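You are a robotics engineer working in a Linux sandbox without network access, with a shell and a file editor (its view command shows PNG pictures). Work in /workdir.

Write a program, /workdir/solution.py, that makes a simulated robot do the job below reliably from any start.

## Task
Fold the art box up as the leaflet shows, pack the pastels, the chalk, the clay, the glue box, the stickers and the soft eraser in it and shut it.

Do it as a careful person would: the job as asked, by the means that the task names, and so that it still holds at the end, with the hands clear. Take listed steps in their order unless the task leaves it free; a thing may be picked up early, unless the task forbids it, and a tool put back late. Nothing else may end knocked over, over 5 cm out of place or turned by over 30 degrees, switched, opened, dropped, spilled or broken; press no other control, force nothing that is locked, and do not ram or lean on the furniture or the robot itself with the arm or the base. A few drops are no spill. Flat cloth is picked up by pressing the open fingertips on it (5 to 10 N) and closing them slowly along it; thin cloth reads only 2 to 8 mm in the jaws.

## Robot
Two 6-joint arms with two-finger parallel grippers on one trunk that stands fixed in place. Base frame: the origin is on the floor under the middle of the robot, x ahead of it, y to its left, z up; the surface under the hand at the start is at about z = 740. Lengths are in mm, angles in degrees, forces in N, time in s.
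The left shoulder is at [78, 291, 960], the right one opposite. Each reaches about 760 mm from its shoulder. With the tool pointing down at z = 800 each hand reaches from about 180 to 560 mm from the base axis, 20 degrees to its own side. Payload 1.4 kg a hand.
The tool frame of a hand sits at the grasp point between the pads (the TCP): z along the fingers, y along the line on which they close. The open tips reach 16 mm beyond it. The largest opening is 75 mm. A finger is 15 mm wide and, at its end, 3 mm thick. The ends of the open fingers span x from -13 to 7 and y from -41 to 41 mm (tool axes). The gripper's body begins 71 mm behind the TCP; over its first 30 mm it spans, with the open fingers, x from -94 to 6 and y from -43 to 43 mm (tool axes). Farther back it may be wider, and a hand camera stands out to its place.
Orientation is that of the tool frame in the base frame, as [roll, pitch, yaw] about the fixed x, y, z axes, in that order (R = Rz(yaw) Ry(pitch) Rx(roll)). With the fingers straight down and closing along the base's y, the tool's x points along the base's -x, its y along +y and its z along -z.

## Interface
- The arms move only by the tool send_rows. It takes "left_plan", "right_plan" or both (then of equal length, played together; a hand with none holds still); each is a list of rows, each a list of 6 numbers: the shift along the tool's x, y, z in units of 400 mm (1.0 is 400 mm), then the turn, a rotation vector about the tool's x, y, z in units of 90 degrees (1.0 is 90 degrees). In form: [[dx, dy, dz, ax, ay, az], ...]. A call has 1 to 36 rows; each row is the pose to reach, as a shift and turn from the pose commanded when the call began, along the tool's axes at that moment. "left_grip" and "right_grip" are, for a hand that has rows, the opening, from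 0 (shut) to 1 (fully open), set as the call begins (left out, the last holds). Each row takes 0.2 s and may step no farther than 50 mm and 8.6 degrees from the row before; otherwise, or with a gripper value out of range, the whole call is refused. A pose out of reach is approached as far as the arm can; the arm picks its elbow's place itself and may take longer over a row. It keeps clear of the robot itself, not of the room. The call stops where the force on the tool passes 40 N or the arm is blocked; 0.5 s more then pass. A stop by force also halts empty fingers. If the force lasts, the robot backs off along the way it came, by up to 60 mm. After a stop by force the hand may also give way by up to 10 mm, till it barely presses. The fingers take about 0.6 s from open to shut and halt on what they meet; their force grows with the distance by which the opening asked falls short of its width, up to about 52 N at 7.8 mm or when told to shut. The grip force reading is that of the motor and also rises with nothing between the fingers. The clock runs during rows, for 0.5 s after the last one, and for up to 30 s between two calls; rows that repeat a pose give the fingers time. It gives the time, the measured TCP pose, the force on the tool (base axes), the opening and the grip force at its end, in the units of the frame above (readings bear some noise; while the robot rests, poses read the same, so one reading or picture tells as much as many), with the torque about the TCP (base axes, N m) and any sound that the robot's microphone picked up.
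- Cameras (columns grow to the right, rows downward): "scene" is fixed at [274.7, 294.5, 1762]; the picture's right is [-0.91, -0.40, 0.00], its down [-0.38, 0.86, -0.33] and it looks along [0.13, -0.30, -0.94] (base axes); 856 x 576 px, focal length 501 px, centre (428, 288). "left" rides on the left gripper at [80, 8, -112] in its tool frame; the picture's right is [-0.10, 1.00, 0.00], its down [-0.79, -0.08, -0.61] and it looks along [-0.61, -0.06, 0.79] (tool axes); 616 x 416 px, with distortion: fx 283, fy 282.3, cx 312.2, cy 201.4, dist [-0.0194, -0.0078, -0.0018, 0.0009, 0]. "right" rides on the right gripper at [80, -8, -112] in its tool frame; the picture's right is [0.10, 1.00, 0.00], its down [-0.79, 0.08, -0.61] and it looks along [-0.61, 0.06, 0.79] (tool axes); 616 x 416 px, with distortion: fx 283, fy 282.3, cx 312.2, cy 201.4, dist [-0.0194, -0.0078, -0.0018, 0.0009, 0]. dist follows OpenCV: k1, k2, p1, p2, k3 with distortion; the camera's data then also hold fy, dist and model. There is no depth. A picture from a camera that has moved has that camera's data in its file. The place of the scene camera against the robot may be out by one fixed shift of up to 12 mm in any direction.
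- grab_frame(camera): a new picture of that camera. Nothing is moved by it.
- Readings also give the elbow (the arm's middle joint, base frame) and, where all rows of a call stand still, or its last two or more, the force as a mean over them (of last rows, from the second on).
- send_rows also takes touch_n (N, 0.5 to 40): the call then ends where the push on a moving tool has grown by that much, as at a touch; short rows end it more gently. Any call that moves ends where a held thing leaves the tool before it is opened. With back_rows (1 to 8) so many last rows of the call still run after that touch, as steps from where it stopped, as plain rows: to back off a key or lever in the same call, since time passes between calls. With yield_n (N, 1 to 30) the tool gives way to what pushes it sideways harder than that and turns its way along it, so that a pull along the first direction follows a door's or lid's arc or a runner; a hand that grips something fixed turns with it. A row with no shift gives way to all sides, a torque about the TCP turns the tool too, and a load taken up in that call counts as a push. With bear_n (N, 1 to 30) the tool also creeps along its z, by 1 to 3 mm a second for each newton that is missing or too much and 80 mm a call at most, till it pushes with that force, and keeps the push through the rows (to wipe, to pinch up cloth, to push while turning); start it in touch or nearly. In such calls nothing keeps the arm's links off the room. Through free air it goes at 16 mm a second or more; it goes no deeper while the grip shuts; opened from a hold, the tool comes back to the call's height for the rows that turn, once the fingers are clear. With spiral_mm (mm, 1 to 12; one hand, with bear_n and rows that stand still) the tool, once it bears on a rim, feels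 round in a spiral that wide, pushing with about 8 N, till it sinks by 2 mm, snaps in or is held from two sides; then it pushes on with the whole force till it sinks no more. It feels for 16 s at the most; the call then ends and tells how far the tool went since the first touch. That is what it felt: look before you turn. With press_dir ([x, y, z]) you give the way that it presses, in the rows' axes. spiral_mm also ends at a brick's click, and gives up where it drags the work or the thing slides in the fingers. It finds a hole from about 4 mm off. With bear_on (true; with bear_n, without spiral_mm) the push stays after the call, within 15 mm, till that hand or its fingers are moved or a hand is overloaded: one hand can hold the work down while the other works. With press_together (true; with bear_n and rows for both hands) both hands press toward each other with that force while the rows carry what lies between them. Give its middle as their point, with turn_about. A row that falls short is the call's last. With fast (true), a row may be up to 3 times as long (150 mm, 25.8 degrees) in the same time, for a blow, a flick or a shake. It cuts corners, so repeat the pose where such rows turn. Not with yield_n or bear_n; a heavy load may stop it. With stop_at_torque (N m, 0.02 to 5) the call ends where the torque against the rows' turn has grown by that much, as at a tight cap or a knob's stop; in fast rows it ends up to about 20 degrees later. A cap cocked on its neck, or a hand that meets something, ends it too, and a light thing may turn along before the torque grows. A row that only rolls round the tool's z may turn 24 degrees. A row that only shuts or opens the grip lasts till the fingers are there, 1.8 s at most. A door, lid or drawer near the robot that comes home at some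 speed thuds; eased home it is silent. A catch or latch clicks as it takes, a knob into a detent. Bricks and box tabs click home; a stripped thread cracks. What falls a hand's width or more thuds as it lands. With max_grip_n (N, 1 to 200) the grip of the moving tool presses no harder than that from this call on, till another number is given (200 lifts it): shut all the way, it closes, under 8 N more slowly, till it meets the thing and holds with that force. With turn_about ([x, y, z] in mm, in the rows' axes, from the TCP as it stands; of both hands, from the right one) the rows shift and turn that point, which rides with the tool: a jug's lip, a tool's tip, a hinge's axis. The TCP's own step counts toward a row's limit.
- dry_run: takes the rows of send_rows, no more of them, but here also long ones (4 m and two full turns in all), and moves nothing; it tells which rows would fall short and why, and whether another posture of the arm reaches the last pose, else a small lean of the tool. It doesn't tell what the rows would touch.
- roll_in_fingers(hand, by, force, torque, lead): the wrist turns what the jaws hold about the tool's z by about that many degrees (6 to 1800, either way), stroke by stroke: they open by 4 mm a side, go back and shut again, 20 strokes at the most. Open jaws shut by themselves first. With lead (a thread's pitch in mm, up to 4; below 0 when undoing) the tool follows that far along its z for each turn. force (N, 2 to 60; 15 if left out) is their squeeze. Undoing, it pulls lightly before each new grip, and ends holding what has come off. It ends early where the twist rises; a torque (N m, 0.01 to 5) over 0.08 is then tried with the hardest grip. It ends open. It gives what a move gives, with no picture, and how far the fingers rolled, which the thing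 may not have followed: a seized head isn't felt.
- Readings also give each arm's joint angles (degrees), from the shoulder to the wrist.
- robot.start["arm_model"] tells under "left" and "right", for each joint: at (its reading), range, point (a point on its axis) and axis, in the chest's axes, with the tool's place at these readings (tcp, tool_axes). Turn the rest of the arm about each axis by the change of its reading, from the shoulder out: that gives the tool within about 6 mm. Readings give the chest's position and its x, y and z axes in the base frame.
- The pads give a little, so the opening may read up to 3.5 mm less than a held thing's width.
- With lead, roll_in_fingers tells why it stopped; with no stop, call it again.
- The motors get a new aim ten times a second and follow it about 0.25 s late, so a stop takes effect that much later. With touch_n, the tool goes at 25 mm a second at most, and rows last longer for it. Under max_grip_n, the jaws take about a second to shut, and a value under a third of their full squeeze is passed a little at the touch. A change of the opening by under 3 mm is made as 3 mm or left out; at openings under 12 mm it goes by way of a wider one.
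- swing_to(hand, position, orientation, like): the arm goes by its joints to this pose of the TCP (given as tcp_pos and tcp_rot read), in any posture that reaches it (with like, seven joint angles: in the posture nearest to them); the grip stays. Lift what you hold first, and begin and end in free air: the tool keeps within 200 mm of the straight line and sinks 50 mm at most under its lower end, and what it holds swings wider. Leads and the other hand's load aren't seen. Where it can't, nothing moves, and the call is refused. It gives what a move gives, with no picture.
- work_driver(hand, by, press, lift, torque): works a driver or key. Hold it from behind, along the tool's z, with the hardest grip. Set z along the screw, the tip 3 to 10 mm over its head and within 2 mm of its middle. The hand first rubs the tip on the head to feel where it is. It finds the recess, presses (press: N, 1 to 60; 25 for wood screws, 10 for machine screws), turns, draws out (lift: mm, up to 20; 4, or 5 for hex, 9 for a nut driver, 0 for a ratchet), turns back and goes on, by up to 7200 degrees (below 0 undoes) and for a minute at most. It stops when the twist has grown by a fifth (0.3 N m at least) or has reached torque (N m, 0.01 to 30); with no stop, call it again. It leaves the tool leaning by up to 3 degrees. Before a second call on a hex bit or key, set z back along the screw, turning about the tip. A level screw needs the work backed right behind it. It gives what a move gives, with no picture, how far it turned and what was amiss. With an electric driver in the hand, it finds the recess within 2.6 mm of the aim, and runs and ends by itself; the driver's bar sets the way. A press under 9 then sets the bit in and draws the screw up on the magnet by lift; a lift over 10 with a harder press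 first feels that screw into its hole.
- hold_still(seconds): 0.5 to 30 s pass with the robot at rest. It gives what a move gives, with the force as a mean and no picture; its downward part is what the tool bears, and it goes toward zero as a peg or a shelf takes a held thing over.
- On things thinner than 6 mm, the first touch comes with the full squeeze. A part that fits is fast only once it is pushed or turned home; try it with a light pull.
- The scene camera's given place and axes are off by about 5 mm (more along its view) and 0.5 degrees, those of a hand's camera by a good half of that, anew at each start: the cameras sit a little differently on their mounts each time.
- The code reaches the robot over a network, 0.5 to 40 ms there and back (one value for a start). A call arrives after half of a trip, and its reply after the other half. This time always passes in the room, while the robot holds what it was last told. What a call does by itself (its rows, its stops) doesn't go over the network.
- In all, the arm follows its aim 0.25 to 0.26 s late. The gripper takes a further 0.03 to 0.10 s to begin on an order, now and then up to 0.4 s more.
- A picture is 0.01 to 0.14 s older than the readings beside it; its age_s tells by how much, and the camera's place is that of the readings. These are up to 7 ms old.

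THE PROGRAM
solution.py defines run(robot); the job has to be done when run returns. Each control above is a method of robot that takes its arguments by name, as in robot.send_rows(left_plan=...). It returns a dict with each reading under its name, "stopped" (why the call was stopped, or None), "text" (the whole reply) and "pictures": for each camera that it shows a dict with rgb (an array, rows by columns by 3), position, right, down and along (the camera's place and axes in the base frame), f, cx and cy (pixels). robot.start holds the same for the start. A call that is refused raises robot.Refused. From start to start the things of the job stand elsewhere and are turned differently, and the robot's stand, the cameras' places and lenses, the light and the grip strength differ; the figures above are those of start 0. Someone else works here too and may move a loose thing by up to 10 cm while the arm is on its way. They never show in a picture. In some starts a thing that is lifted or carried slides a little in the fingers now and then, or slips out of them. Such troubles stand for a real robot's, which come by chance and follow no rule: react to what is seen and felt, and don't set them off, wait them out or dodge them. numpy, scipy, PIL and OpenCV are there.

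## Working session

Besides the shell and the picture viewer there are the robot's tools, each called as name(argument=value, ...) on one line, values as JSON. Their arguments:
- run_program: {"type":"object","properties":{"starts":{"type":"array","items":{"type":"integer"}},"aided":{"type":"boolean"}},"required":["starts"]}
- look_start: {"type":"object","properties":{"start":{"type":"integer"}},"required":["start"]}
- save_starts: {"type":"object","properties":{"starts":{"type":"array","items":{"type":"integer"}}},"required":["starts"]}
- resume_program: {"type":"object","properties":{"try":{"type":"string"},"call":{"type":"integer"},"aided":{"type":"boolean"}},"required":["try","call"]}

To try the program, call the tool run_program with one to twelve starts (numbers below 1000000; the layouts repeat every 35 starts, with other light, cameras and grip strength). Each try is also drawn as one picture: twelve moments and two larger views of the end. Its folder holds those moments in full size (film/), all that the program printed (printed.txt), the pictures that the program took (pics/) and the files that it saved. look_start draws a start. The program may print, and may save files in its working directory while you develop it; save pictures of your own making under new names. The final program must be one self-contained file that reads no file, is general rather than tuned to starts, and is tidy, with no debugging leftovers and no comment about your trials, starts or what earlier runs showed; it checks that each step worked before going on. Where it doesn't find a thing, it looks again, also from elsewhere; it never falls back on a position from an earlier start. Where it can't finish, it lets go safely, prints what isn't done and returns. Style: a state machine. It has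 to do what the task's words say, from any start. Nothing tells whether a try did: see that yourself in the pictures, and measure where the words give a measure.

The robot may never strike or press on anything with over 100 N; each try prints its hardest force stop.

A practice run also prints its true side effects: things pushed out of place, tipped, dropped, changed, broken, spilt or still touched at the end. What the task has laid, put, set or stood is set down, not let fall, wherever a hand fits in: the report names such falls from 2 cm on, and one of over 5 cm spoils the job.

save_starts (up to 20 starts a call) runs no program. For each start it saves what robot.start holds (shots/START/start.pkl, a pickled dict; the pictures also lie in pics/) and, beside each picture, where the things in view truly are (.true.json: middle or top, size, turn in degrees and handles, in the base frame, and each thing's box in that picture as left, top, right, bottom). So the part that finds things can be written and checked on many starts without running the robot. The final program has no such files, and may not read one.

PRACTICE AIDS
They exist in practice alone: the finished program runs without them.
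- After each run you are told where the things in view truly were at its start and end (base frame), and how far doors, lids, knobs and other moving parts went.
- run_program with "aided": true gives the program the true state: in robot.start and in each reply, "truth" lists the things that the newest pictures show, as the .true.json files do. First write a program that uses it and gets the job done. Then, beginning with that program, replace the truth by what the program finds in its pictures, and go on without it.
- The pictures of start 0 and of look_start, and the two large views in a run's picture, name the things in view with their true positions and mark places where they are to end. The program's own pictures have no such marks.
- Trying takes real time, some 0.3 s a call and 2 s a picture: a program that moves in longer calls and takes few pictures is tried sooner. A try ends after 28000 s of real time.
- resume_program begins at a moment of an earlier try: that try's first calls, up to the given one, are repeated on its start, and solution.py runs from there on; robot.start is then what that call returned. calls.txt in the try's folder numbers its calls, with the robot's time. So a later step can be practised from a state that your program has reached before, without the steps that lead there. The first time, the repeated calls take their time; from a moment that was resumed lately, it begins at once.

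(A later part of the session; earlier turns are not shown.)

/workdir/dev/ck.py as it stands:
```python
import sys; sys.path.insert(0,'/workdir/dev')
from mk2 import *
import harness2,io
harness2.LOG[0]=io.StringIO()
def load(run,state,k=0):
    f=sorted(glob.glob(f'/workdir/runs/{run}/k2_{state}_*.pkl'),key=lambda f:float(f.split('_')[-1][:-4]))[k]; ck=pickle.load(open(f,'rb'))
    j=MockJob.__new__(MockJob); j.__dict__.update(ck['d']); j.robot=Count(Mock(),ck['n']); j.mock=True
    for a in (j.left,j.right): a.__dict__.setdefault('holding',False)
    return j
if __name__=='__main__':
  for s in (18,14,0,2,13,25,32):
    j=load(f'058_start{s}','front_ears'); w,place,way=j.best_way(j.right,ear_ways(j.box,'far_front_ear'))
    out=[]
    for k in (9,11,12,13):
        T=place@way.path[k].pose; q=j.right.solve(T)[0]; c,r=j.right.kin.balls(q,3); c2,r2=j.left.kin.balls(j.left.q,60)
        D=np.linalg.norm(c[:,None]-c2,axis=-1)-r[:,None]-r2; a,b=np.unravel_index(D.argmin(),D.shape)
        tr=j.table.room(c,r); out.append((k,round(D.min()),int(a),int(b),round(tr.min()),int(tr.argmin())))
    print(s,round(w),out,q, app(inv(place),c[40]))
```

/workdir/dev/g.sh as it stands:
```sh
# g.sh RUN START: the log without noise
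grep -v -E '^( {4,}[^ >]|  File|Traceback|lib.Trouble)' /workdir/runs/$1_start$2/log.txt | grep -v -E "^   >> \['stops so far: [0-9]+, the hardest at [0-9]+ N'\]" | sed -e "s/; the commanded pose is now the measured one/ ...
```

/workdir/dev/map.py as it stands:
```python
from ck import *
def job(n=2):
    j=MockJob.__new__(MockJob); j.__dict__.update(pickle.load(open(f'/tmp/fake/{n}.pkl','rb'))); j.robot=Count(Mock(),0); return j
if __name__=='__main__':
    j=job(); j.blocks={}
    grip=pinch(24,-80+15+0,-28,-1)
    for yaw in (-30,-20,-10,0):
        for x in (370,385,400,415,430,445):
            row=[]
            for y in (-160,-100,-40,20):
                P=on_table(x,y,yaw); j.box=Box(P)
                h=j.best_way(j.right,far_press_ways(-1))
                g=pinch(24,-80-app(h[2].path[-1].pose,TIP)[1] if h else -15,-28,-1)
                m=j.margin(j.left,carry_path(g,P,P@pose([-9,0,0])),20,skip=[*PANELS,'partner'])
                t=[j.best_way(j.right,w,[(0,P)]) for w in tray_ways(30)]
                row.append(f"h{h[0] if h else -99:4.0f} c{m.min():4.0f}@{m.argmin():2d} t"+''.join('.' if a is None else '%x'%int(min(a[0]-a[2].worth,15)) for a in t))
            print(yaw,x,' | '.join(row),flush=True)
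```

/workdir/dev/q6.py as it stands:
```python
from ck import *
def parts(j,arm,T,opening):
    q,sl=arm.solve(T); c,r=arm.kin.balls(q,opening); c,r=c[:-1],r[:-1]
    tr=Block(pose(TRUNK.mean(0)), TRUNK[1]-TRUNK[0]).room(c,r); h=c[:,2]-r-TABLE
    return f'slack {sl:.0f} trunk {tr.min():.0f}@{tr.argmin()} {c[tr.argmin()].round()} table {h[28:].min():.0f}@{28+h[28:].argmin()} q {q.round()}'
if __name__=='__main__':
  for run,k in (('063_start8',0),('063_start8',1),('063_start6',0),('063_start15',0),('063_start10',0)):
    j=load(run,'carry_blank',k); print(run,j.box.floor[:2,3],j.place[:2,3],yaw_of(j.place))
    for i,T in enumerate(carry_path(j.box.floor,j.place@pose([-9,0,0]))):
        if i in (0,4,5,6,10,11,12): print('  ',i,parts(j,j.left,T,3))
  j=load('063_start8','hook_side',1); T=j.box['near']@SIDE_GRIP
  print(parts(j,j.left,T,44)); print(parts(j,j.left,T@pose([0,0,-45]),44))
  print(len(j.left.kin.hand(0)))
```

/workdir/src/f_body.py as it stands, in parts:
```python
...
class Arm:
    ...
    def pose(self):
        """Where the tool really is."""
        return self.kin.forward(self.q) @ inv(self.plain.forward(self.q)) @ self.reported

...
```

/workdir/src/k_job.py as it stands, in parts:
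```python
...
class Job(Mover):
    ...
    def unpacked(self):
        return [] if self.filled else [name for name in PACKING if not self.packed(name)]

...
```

resume_program(try="063_start8", call=123, aided=true)

```text
start 8: the program ran to its end; ended at 216 s after 15 calls; force stops 0; side effects: art box right side is still touched; picture: runs/064_start8/film.png
truly, at the start (base frame, mm): art box middle [410.0, -90.0, 741.0], turned 152.0 degrees; pastels middle [650.0, 228.0, 748.0], turned -2.0 degrees; art box inside top [409.0, -92.0, 743.0], turned 152.0 degrees; chalk middle [373.0, 310.0, 750.0], turned -175.0 degrees; clay middle [471.0, 400.0, 749.0], turned -46.0 degrees; glue box middle [653.0, -434.0, 750.0], turned -18.0 degrees; stickers middle [511.0, -399.0, 750.0], turned -99.0 degrees; soft eraser middle [573.0, -313.0, 748.0], turned -29.0 degrees; art box lid flap middle [258.0, -377.0, 741.0], turned to 0.0 degrees (shut 90.0, open 0.0); art box lid middle [306.0, -286.0, 741.0], turned to 0.0 degrees (shut 90.0, open 0.0); art box left lid wing middle [408.0, -344.0, 741.0], turned to 0.0 degrees (shut 90.0, open 0.0); art box right lid wing middle [201.0, -234.0, 741.0], turned to 0.0 degrees (shut 90.0, open 0.0); art box back wall middle [357.0, -190.0, 741.0], turned to -0.0 degrees (shut 90.0, open 0.0); art box left back ear middle [470.0, -250.0, 741.0], turned to 0.0 degrees (shut 90.0, open 0.0); art box right back ear middle [244.0, -130.0, 741.0], turned to 0.0 degrees (shut 90.0, open 0.0); art box right front ear middle [349.0, 69.0, 741.0], turned to -0.0 degrees (shut 90.0, open 0.0)
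truly, at the end (base frame, mm): art box middle [385.0, 47.0, 741.0], turned -160.0 degrees; pastels middle [650.0, 228.0, 748.0], turned -2.0 degrees; art box inside top [385.0, 45.0, 743.0], turned -160.0 degrees; chalk middle [373.0, 310.0, 750.0], turned -175.0 degrees; clay middle [471.0, 400.0, 749.0], turned -46.0 degrees; glue box middle [653.0, -434.0, 750.0], turned -18.0 degrees; soft eraser middle [573.0, -313.0, 748.0], turned -29.0 degrees; art box right side middle [289.0, 11.0, 768.0], turned to 87.6 degrees (shut 90.0, open 0.0); art box right back ear middle [328.0, -94.0, 768.0], turned to 0.0 degrees (shut 90.0, open 0.0); art box right front ear middle [249.0, 117.0, 768.0], turned to 0.0 degrees (shut 90.0, open 0.0); art box back wall middle [424.0, -59.0, 741.0], turned to 0.0 degrees (shut 90.0, open 0.0); art box front wall middle [345.0, 153.0, 742.0], turned to 0.8 degrees (shut 90.0, open 0.0); art box wall top middle [335.0, 181.0, 742.0], turned to 0.1 degrees (shut 90.0, open 0.0); art box right lid wing middle [353.0, -205.0, 742.0], turned to 0.1 degrees (shut 90.0, open 0.0); art box inner wall middle [325.0, 209.0, 743.0], turned to -0.0 degrees (shut 90.0, open 0.0); art box lid middle [462.0, -161.0, 741.0], turned to -0.0 degrees (shut 90.0, open 0.0)
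truly, parts that move: art box lid flap turns from 90 (shut) to 0 (open) degrees: 0 at the start, 0 to 0 on the way, 0 at the end; art box lid turns from 90 (shut) to 0 (open) degrees: 0 at the start, 0 to 2 on the way, -0 at the end; art box left lid wing turns from 90 (shut) to 0 (open) degrees: 0 at the start, 0 to 0.1 on the way, 0.1 at the end; art box right lid wing turns from 90 (shut) to 0 (open) degrees: 0 at the start, 0 to 0.1 on the way, 0.1 at the end; art box back wall turns from 90 (shut) to 0 (open) degrees: -0 at the start, -0 to 3.1 on the way, 0 at the end; art box left back ear turns from 90 (shut) to 0 (open) degrees: 0 at the start, 0 to 0 on the way, 0 at the end; art box right back ear turns from 90 (shut) to 0 (open) degrees: 0 at the start, 0 to 0 on the way, 0 at the end; art box right front ear turns from 90 (shut) to 0 (open) degrees: -0 at the start, -0 to -0 on the way, 0 at the end
```

```bash
cd /workdir; sh dev/g.sh 064 8; cd runs/064_start8; python3 -c "
import cv2,numpy as np
cv2.imwrite('/tmp/a.png',np.vstack([cv2.imread(f'snap_0{i}.png') for i in (0,1,2)])[:, :1232])"
```

```text
resume /workdir/runs/063_start8/k2_carry_blank_209.60.pkl 209.6
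SNAP 0 start  [388. -49.] -18 err  tilt 27 back=0/3
  30: l tip [-104.4   15.7   57.8] err [ 8.6 -0.7  3.6] [ 0.5 -2.6 -0.1] F [0.3 0.4 0.9] w 1.9
SNAP 1 30  [388. -49.] -18 err  tilt 7 near=25/80
  22: l tip [-105.2   15.6   48.4] err [ 7.8 -0.8  4.2] [ 0.5 -2.3 -0.1] F [ 0.6 -0.9  1.3] w 1.9
  14: l tip [-105.4   15.7   40.8] err [ 7.7 -0.8  4.7] [ 0.5 -2.2 -0. ] F [ 0.3 -0.7  0.1] w 1.9
  8: l tip [-105.4   16.1   34.5] err [ 7.6 -0.4  4.4] [ 0.5 -2.1  0. ] F [-0.1 -1.   1. ] w 1.9
  3: l tip [-105.3   16.1   33. ] err [ 7.7 -0.4  7.8] [ 0.5 -2.1  0. ] F [-0.3  0.9  4.1] w 1.9
SNAP 2 low  [388. -49.] -18 err [2.8 1.6 1.7] tilt 0 near=25/88
== None at call 135, 216 s, cpu 0.5
```

View /tmp/a.png

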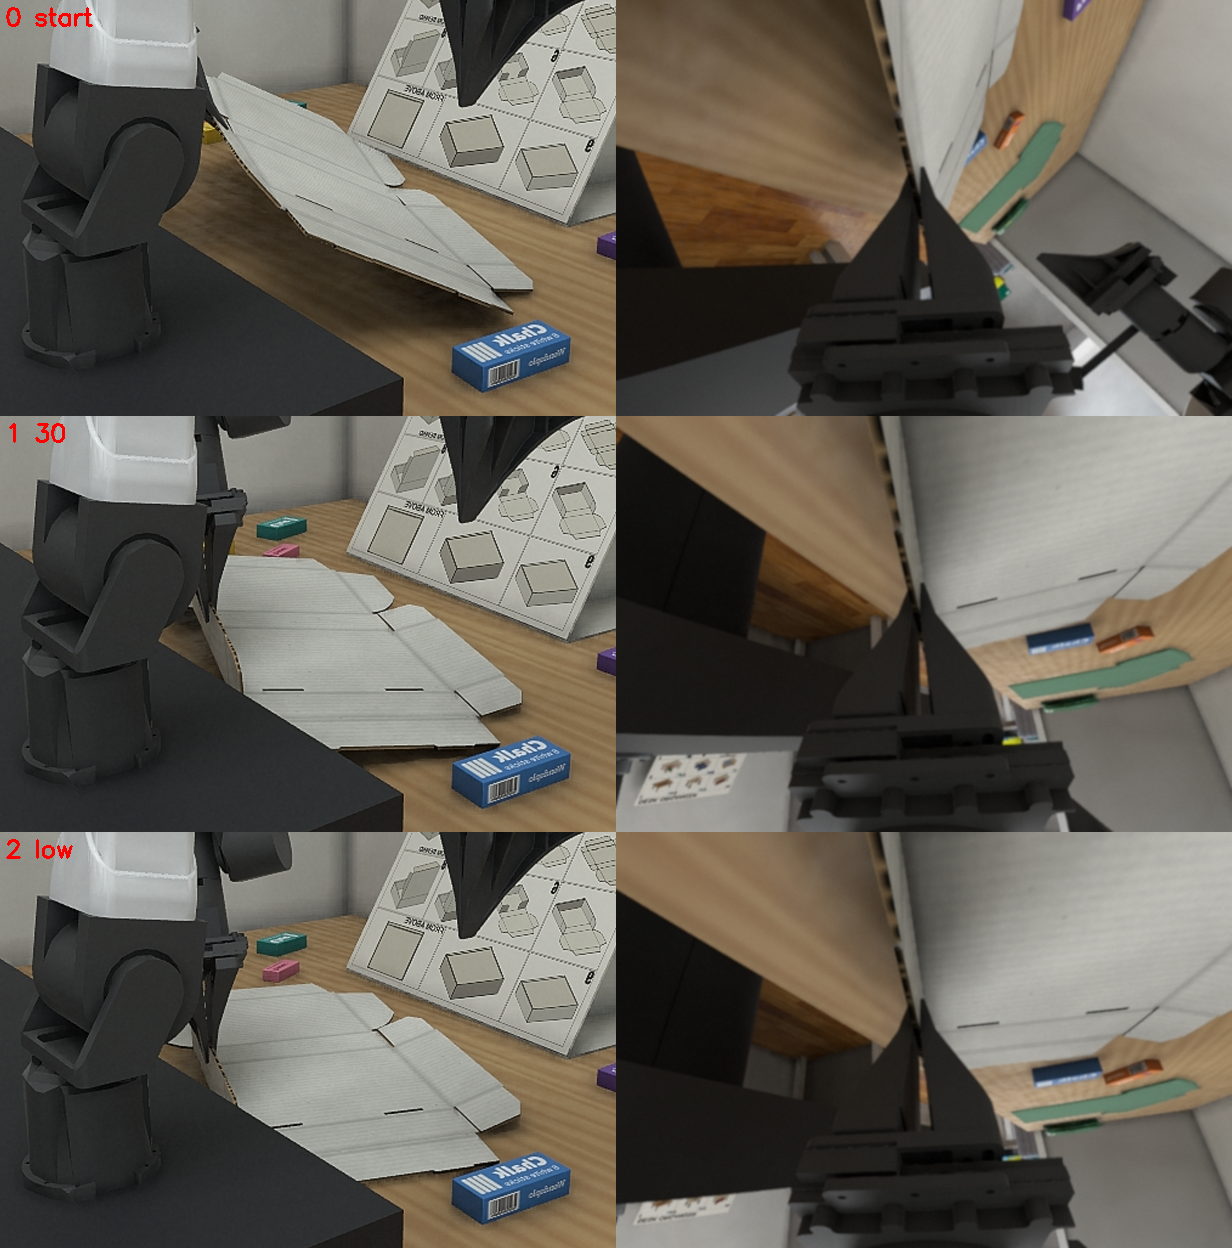

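```bash
cd /workdir; sh dev/g.sh 063 12 | sed -n '1,5p;174,215p' | cut -c1-180; cd dev; cat > q7.py <<'E'
from q6 import *
from plan import draw
j=load('063_start12','pack',4)
for k in range(8):
    j=load('063_start12','pack',k); print(k,j.t,j.unpacked(),j.blocks['clay'].pose[:2,3] if 'clay' in j.blocks else None)
E
python3 q7.py
```

```text
blank [472.4 -49.6] 26.0 err [ 0.4 -0.6] -0.0 offsets [ 0.2 -0.3 -0.2 -1.2  1.2 -1.  -0.9 -1.2 -1.  -0.1  0.6] [-0.1 -0.1  0.4 -0.3 -1.1  1.7  0.4  1.5  0.1 -0.1 -0. ]
things [('past', (0, -1, 0, 17)), ('glue', (1, 1, -1, 20)), ('stic', (1, 0, 1, 20)), ('chal', (1, 0, 0, 21)), ('clay', (-2, 0, -4, 18)), ('soft', (0, 1, 1, 16))]
table [256.    2.2] 0.5 [(array([ 0., -1.,  0.]), np.float64(481.7393642512368))]
== plan_work at call 48, 70 s, cpu 21.9
work 8.7 [400. -50.] -20 [(424, -50, -20)] {'chalk'} ['chalk'] 0
  put stickers [2.8 1.2]
== pack at call 425, 781 s, cpu 0.9
SNAP 32 look 0.85 [372. -34.] 10 err [ 0.3  0.3 -0.1] tilt 0 top=84/80 inner=92/99
draw clay [670. 400.] [496. 353.]
  found clay [669.7 401.  749. ] err [-3.5  1.9  0. ] 0 (75, 30, 18) tilt 0 views 2
  pick clay left [1.5 3.5]
  CLOSE left 1 [367.8 378.   19.1]
  poked: l tip [361.9 378.6  18. ] err [-5.9  0.6 -1.1] [-0.   1.4 -0.1] F [-1.3 -1.   7.1] w 0.0
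   >> ['stops so far: 1, the hardest at 40 N', 'stopped in row 6 (left hand): the force on the tool passed its limit at 40 N']
PRINT pack: an arm was stopped in row 6 (left hand): the force on the tool passed its limit at 40 N
== recover at call 439, 798 s, cpu 0.8
SNAP 33 look 0.84 [372. -36.] 10 err [ 0.2 -1.1  0.2] tilt 0 top=84/80 inner=92/99
== pack at call 445, 806 s, cpu 0.3
SNAP 34 look 0.84 [372. -36.] 10 err [ 0.7 -1.5  0.3] tilt 0 top=84/80 inner=92/99
draw clay [670. 401.] [496. 354.]
  found clay [670.1 400.9 749. ] err [-4.1  0.7  0. ] 0 (75, 30, 18) tilt 0 views 2
  pick clay left [0.4 0.4]
  CLOSE left 1 [366.8 381.2  19.3]
  poked: l tip [359.2 380.6  18.2] err [-7.6 -0.6 -1.1] [ 0.   2.  -0.1] F [-2.5 -0.6  7. ] w 0.0
  OFF left [40.8  7.8] call 458 [ -8.4  34.1 120.6  -4.9  88.9   0.8] [ -8.1  35.1 121.8   0.7  88.4   0.7]
  drawn: l tip [168.  369.5   1.6] err [-19.4   3.3 -17.4] [0.2 4.3 0.4] F [3.  0.2 3.8] w 0.0
  found clay [673.  399.7 749. ] err [-2.1 -0.4  0. ] 0 (75, 30, 18) tilt 0 views 2
  drawn clay [182.9   0.1]
draw clay [673. 400.] [499. 353.]
  found clay [671.4 401.8 749. ] err [-3.8  1.6  0. ] 0 (75, 30, 18) tilt 0 views 2
  pick clay left [2.7 0. ]
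  CLOSE left 1 [368.2 382.   19.3]
  poked: l tip [360.7 382.   18.1] err [-7.5  0.1 -1.2] [-0.   1.6  0. ] F [-0.9 -0.1  9.2] w 0.0
  OFF left [41.2  7.8] call 469 [ -8.5  34.4 120.1  -4.7  88.6   0.5] [ -8.2  35.3 121.4   0.8  88.2   0.4]
  drawn: l tip [169.9 369.1   1.7] err [-18.9   2.1 -17.4] [0.2 4.4 0.4] F [3.3 1.1 2. ] w 0.0
  found clay [663.9 396.2 749. ] err [ 5.8  1.  -6. ] 2 (75, 30, 18) tilt 90 views 2
  drawn clay [170.3   2.8]
draw clay [664. 396.] [490. 350.]
  found clay [662.  398.3 749. ] err [ 3.9  3.1 -6. ] 0 (75, 30, 18) tilt 90 views 2
  pick clay left [2.9 1.6]
  CLOSE left 1 [357.8 381.5  19.3]
  poked: l tip [358.7 380.5  29.5] err [ 0.8 -1.  10.3] [-0.1 -0.5 -0.1] F [-2.8 -0.   9.3] w 0.0
   >> ['stops so far: 2, the hardest at 54 N', 'stopped in row 8 (left hand): the force on the tool passed its limit at 54 N']
PRINT pack: an arm was stopped in row 8 (left hand): the force on the tool passed its limit at 54 N
== recover at call 481, 859 s, cpu 1.9
SNAP 35 look 0.84 [372. -36.] 10 err [ 0.3 -1.   0.1] tilt 0 top=84/80 inner=92/99
== pack at call 487, 867 s, cpu 0.3
0 657.7 ['pastels', 'chalk', 'clay', 'glue box', 'stickers', 'soft eraser'] [669.9 399.5]
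1 693.1 ['chalk', 'clay', 'glue box', 'stickers', 'soft eraser'] [669.9 399.5]
2 723.4 ['clay', 'glue box', 'stickers', 'soft eraser'] [669.9 399.5]
3 751.5 ['clay', 'stickers', 'soft eraser'] [669.9 399.5]
4 781.2 ['clay', 'soft eraser'] [669.9 399.5]
5 806.0 ['clay', 'soft eraser'] [669.7 401. ]
6 867.0 ['clay', 'soft eraser'] [662.  398.3]
7 921.0 ['soft eraser'] [342.6 -76.6]
```

View /workdir/runs/063_start12/film.png

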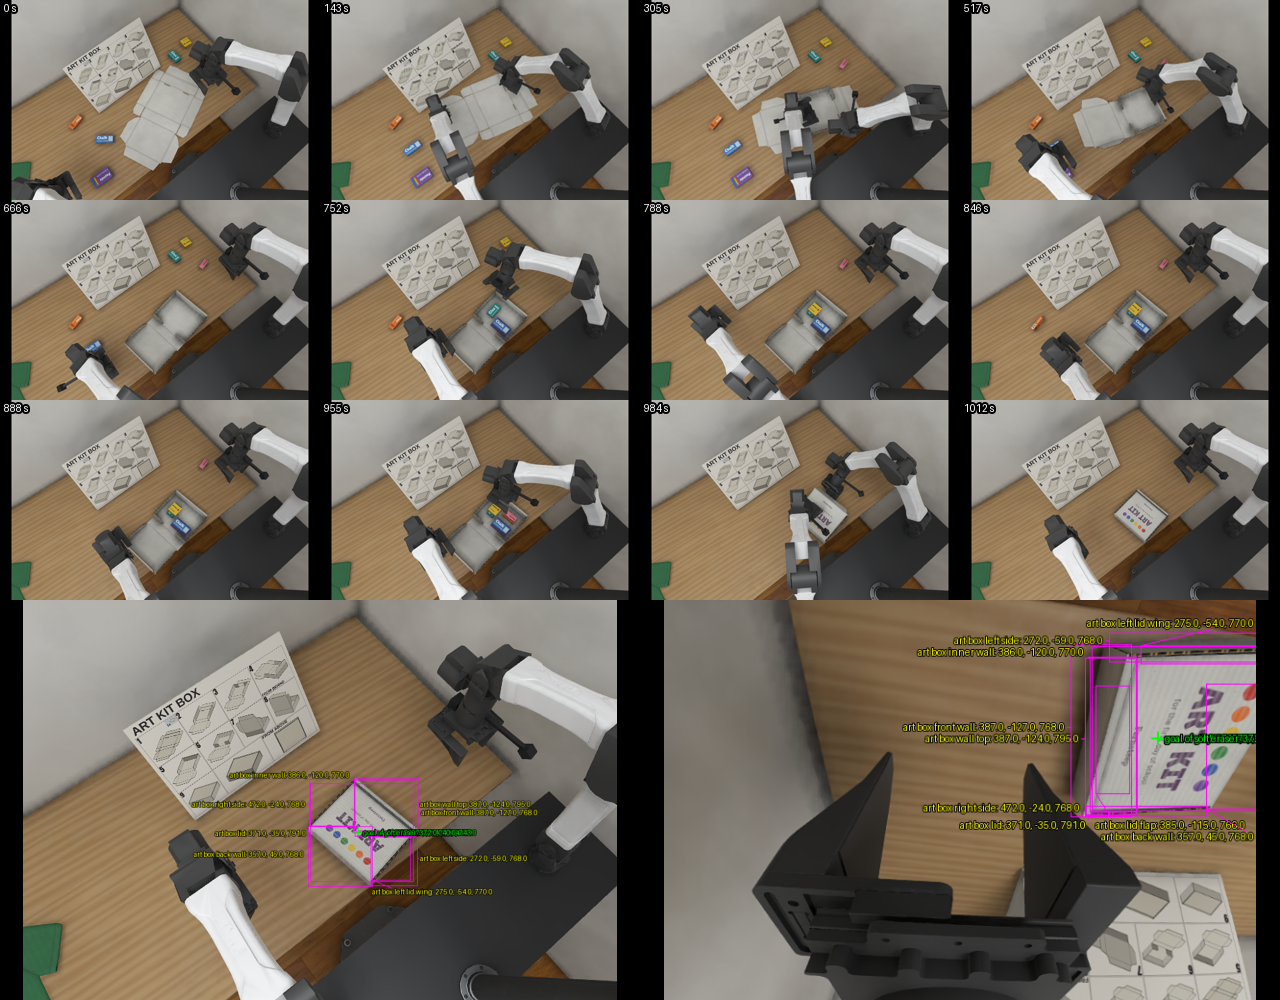

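```bash
cd /workdir; sh dev/g.sh 063 4 170 | grep -v -E 'poked|drawn: |evidence' | head -150
```

```text
blank [ 419.9 -364.8] -37.9 err [-0.1  1.2] 0.1 offsets [ 0.1  0.  -0.  -1.7  0.5 -1.1  0.3  0.3  0.7  0.  -0.1] [-0.2  0.1  0.7  0.7 -0.  -2.8 -0.2  1.   0.2  0.1 -0.2]
things [('past', (3, 0, 1, 17)), ('glue', (5, 6, -11, 20)), ('stic', (0, 3, 0, 20)), ('chal', (3, 1, 1, 21)), ('clay', (-326, 229, -61, 18)), ('soft', (-1, 1, -4, 16))]
table [ 215. -215.] -45.0 [(array([ 0.7, -0.7,  0. ]), np.float64(992.7779207859128)), (array([-0.7, -0.7,  0. ]), np.float64(376.1808075912433))]
== plan_work at call 64, 104 s, cpu 26.2
work -10.1 [ 385. -146.] -10 [(402, -295, -10), (385, -146, -10)] {'chalk'} [] 0
== drag_blank at call 71, 116 s, cpu 3.3
SNAP 0 look 0.94 [ 420. -365.] -38 err [-0.1 -0.4 -0.1] tilt 0 
drag 9 2 [ 403. -297.] -11
  lost 0.24
SNAP 1 look 0.94 [ 435. -332.] -33 err [ 0.5  0.  -0.1] tilt 0 
== drag_blank at call 82, 146 s, cpu 1.0
SNAP 2 look 0.94 [ 435. -332.] -33 err [ 0.4 -0.4 -0. ] tilt 0 
drag 9 2 [ 402. -295.] -10
draw chalk [705. -83.] [ 531. -130.]
  found chalk [708.2 -76.3 750.5] err [0.  0.6 0.5] -1 (85, 36, 21) tilt 0 views 2
  pick chalk right [7.5 5.8]
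  CLOSE right 0 [ 90.1 363.3  22.5]
  OFF right [53.1  9.6] call 98 [ 27.3  43.7 125.5 -35.4  95.2 -81.8] [ 27.5  45.3 127.  -29.   94.1 -80.5]
  found chalk [710.7 -79.4 750.5] err [ 2.5 -1.5  0.5] -2 (85, 36, 21) tilt 0 views 2
  drawn chalk [186.6   6.6]
draw chalk [711. -79.] [ 537. -126.]
  found chalk [709.2 -79.1 750.5] err [ 0.9 -1.3  0.5] -1 (85, 36, 21) tilt 0 views 2
  pick chalk right [1.6 0.5]
  CLOSE right 0 [ 92.5 361.4  22.5]
  OFF right [54.3 10. ] call 110 [ 26.7  43.9 125.5 -36.   94.8 -82.2] [ 27.   45.2 127.2 -29.2  93.6 -81. ]
  found chalk [709.8 -79.7 750.5] err [ 2.6 -1.9  0.5] -1 (85, 36, 21) tilt 0 views 2
  drawn chalk [179.1   0.4]
draw chalk [710. -80.] [ 536. -126.]
  found chalk [708.4 -79.4 750.5] err [ 1.2 -1.5  0.5] -1 (85, 36, 21) tilt 0 views 2
  pick chalk right [1.5 0.5]
  CLOSE right 0 [ 92.  360.8  22.5]
  OFF right [53.3  9.2] call 122 [ 26.8  43.6 125.4 -34.9  94.3 -82.1] [ 27.   45.1 127.4 -29.3  93.6 -80.9]
  found chalk [710.1 -79.8 750.5] err [ 2.9 -1.9  0.5] -1 (85, 36, 21) tilt 0 views 2
  drawn chalk [180.2   0. ]
draw chalk [710. -80.] [ 536. -126.]
  found chalk [708.5 -79.1 750.5] err [ 1.2 -1.3  0.5] -1 (85, 36, 21) tilt 0 views 2
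  pick chalk right [1.7 0.1]
  CLOSE right 0 [ 91.9 361.   22.5]
  OFF right [51.5  9.3] call 134 [ 26.8  43.7 125.8 -35.5  94.1 -82.1] [ 27.   45.2 127.4 -29.3  93.6 -80.9]
  found chalk [710.6 -79.8 750.5] err [ 3.4 -1.9  0.5] -1 (85, 36, 21) tilt 0 views 2
  drawn chalk [180.5   0. ]
draw chalk [711. -80.] [ 537. -126.]
  found chalk [708.5 -79.7 750.5] err [ 1.3 -1.8  0.5] -1 (85, 36, 21) tilt 0 views 2
  pick chalk right [2.1 0. ]
  CLOSE right 0 [ 92.2 360.6  22.5]
  OFF right [52.1  9.4] call 146 [ 26.9  43.9 125.5 -35.5  94.4 -81.9] [ 27.   45.1 127.4 -29.3  93.6 -80.9]
  found chalk [711.3 -80.4 750.5] err [ 4.  -2.6  0.5] -1 (85, 36, 21) tilt 0 views 2
  drawn chalk [180.4   0.2]
draw chalk [711. -80.] [ 537. -127.]
  found chalk [708.4 -79.4 750.5] err [ 1.2 -1.6  0.5] -1 (85, 36, 21) tilt 0 views 2
  pick chalk right [3.  0.1]
  CLOSE right 0 [ 92.  360.7  22.5]
  OFF right [52.8  9.6] call 157 [ 26.9  44.1 125.4 -35.7  94.5 -81.9] [ 27.   45.1 127.4 -29.3  93.7 -80.8]
  found chalk [710.3 -79.9 750.5] err [ 3.  -2.   0.5] -2 (85, 36, 21) tilt 0 views 2
  drawn chalk [179.2   0.9]
draw chalk [710. -80.] [ 536. -126.]
  found chalk [708.1 -79.2 750.5] err [ 0.9 -1.3  0.5] -1 (85, 36, 21) tilt 0 views 2
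  pick chalk right [2.3 0.7]
  CLOSE right 0 [ 91.6 360.8  22.5]
  OFF right [53.   9.6] call 169 [ 26.8  44.1 125.3 -35.7  94.2 -81.6] [ 27.1  45.1 127.4 -29.3  93.7 -80.9]
  found chalk [709.2 -81.2 750.5] err [ 3.  -2.3  0.5] -1 (85, 36, 21) tilt 0 views 2
  drawn chalk [178.6   0.8]
PRINT drag_blank: the chalk does not come into the hand
== recover at call 171, 304 s, cpu 5.0
  lost 0.08
SNAP 3 look 0.94 [ 334. -414.] -17 err [-0.5  0.7 -0.1] tilt 0 
== plan_work at call 178, 314 s, cpu 0.5
work -4.2 [ 400. -130.] -10 [(400, -130, -10)] set() [] 0
== drag_blank at call 183, 318 s, cpu 2.1
SNAP 4 look 0.94 [ 334. -414.] -17 err [-0.6  0.7 -0.1] tilt 0 
drag 9 2 [ 375. -237.] -13
   >> ['heard: thud, thud']
SNAP 5 look 0.95 [ 363. -290.] -16 err [ 0.3  1.2 -0.1] tilt 0 
== drag_blank at call 193, 347 s, cpu 0.7
SNAP 6 look 0.96 [ 362. -290.] -16 err [-0.1  0.9 -0.1] tilt 0 
drag 9 2 [ 400. -130.] -10
  OFF left [124.8  18.7] call 206 [ 45.8  63.4  81.3 -10.1  84.3  87.3] [45.9 69.3 83.8  0.  87.3 85.6]
  CLOSE right -23 [ 5.9 90.9  0.7]
  OFF right [46.7  9.9] call 207 [ 15.1  41.1 103.1  37.5  93.2   1.8] [ 16.8  43.3 103.4  28.6  85.6   3.3]
SNAP 7 look 0.93 [ 393. -171.] -13 err [ 0.5  0.7 -0.2] tilt 0 
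== drag_blank at call 208, 379 s, cpu 0.7
SNAP 8 look 0.95 [ 393. -171.] -13 err [-0.3  0.1 -0.1] tilt 0 
drag 9 2 [ 400. -130.] -10
SNAP 9 look 0.94 [ 402. -135.] -11 err [ 0.4 -0.  -0.1] tilt 0 
== drag_blank at call 225, 407 s, cpu 0.7
SNAP 10 look 0.96 [ 402. -135.] -11 err [ 0.1 -0.3 -0.1] tilt 0 
== hook_side at call 230, 412 s, cpu 0.2
plan 7
  side: l tip [-105.9   16.6   97.4] err [ 4.7 -2.1  5.4] [-0.4 -1.2 -0.4] F [ 2.1 -0.4 -1.1] w 2.2
  OFF left [18.3  3.5] call 243 [ 57.   23.1  98.3  21.   87.6 -52. ] [ 56.1  23.1  97.7  18.3  88.2 -52.6]
== carry_blank at call 246, 448 s, cpu 0.1
  OFF left [15.1  3.1] call 249 [ 46.8  66.5  50.8  65.5  50.8 -46.4] [ 46.9  68.   51.1  66.6  50.1 -46.1]
SNAP 11 near far 0.85 [ 400. -132.] -10 err [ 1.4  0.  -0.1] tilt 0 far=18 near=56
== raise_sides at call 254, 462 s, cpu 0.4
  OFF right [124.8  24.5] call 264 [ 15.   36.1 108.4  25.5  67.1 -58.7] [ 16.3  43.2 114.   36.4  65.2 -56.4]
SNAP 12 far far_front_ear 0.56 [ 385. -134.] -19 err  tilt 10 far=67/82 ffe=-40/-8 fbe=-38/-8
SNAP 13 far far_front_ear 0.58 [ 380. -132.] -19 err  tilt 10 far=100/82 near=55/58 ffe=8/-8 fbe=-38/-8
SNAP 14 far far_front_ear 0.56 [ 383. -133.] -18 err  tilt 10 far=110/82 ffe=-2/-8 fbe=-38/-8
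== raise_sides at call 274, 508 s, cpu 1.4
  OFF right [53.5 11.3] call 285 [  9.7  39.1 107.3  36.9  89.6   2.2] [  9.2  40.8 106.5  24.7  90.8   1.9]
SNAP 15 look 0.75 [ 395. -129.] -14 err [ 0.8 -0.6  0.1] tilt 0 far=110/81 ffe=-2/-8 fbe=-38/-8
SNAP 16 near near_front_ear 0.65 [ 396. -131.] -13 err  tilt 11 far=109/81 near=76/88 fbe=-38/-8 nfe=-47/-40
SNAP 17 near near_front_ear 0.59 [ 396. -131.] -13 err  tilt 11 far=109/81 near=76/88 fbe=-38/-8 nfe=-47/-40
SNAP 18 near near_front_ear 0.60 [ 397. -132.] -12 err  tilt 11 far=110/81 near=78/88 fbe=-38/-8 nfe=-45/-40
== raise_sides at call 306, 569 s, cpu 2.1
  OFF right [36.   6.2] call 312 [ 22.5  25.3 130.9   2.1  75.2 -51. ] [ 22.1  27.3 132.5   4.5  76.7 -51.7]
SNAP 19 near near_front_ear 0.61 [ 397. -131.] -12 err  tilt 11 far=109/81 near=87 fbe=-38/-8 nfe=-42
== raise_sides at call 314, 588 s, cpu 0.4
== front_ears at call 314, 588 s, cpu 0.0
plan 12
  grip: r tip [  88.7 -123.7   33.6] err [-3.7  2.4  1.4] [-0.   0.5  0.2] F [-0.7 -0.5  1.4] w 0.0
  bent: r tip [ 63.  -48.1  23.4] err [-4.9 -0.6 -0.3] [-0.3  0.8  0.3] F [ 0.4 -0.2  1.4] w 0.0
  OFF right [19.   1.4] call 326 [11.  36.5 97.4 40.4 91.8 25. ] [10.  34.6 96.7 44.3 91.8 23.8]
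  lost 0.5
SNAP 20 far_front_ear 0.45 [ 395. -132.] -12 err  tilt 12 far=109/65 ffe=76/-8 fbe=-38/-8
  lost 0.54
SNAP 21 far_front_ear 0.53 [ 396. -133.] -12 err  tilt 12 far=109/65 ffe=95/-8 fbe=-38/-8
== front_ears at call 331, 625 s, cpu 1.9
plan -28
  grip: r tip [-131.8 -109.    33.3] err [0.3 6.  1.4] [ 1.1 -0.  -0.2] F [-1.6  2.4 -0.7] w 2.2
  bent: r tip [-66.4 -92.8  34.6] err [-3.6  5.1 -0.8] [0.4 0.8 0.6] F [-2.   2.2  5.2] w 2.2
SNAP 22 near_front_ear 0.57 [ 398. -132.] -11 err  tilt 11 far=108/66 fbe=-38/-8 nfe=9/30
  lost 0.53
SNAP 23 near_front_ear 0.54 [ 398. -132.] -11 err  tilt 11 far=108/66 fbe=-38/-8 nfe=96/30
  lost 0.52
SNAP 24 near_front_ear 0.53 [ 397. -133.] -11 err  tilt 11 far=108/66 fbe=-38/-8 nfe=11/30
== front_ears at call 351, 649 s, cpu 2.5
plan 10
  grip: r tip [ -90.  -123.    33.3] err [-1.9  0.2 -1.1] [-0.2  0.2 -0. ] F [-0.6  0.7  1. ] w 2.0
  OFF right [18.5  5.6] call 359 [ 29.9  13.1 139.1   7.1  93.2 -12. ] [ 29.9  11.9 139.4  10.6  88.3 -12.6]
  bent: r tip [-60.5 -50.5  33.5] err [19.3 -3.  -1.4] [-1.8 -4.8 -2.1] F [ 3.3  3.  -8.8] w 2.8
SNAP 25 near_front_ear 0.57 [ 401. -134.] -5 err  tilt 10 far=107/68 near=87/82 fbe=-38/-7 nfe=86/79
SNAP 26 near_front_ear 0.57 [ 402. -134.] -5 err  tilt 10 far=107/68 near=86/82 fbe=-38/-7 nfe=96/79
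== front_ears at call 368, 681 s, cpu 1.0
== raise_front at call 368, 681 s, cpu 0.0
SNAP 27 front 0.57 [ 402. -133.] -5 err  tilt 9 far=107/68 near=87/81 fbe=-38/-7 nfe=96/79 front=57/32
== roll_front at call 378, 701 s, cpu 0.4
  OFF right [33.   7.1] call 386 [15.8 37.7 98.4 44.6 99.3 23.4] [ 15.   40.2  99.7  46.6 103.3  22.6]
  OFF right [17.   3.6] call 387 [ 17.1  41.7  96.3  48.6 108.6  25.1] [ 16.9  42.8  97.3  49.9 109.2  24.9]
== lock_front at call 387, 714 s, cpu 0.0
  OFF right [32.1  7.9] call 388 [ 12.8  38.9 100.1  44.3 102.2  19.7] [ 13.8  39.6 100.8  40.8  94.7  21.2]
  OFF right [20.4  5. ] call 389 [ 10.8  37.3 101.7  42.2  94.6  17.9] [ 11.6  37.7 102.5  39.3  89.9  18.8]
  OFF right [25.1  4.2] call 390 [ 10.9  39.6 103.5  37.7  95.3  17.9] [ 11.6  42.  104.5  34.3  91.   18.8]
  slid: r tip [  -1.4 -105.9    8.8] err [ -1.4 -22.7  -8.2] [-5.5  0.1  0.3] F [-0.2 -3.6  9.9] w 0.0
  pressed: r tip [  -1.3 -113.    15.6] err [ -1.3  -8.1 -39.4] [-2.  -0.2 -0.1] F [-1.1 -0.3  4.8] w 0.0
PRINT lock_front: the tabs have not clicked home
== recover at call 394, 727 s, cpu 0.0
SNAP 28 front top inner 0.68 [ 397. -128.] -6 err [-1.4  0.9 -0.5] tilt 0 far=91/65 near=90/70 ffe=89/-8 nfe=90/94 front=48/17 top=88 inner=100/2
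SNAP 29 front top inner 0.69 [ 396. -128.] -6 err  tilt None front=51? top=88? inner=103?
== roll_front at call 404, 742 s, cpu 0.9
```

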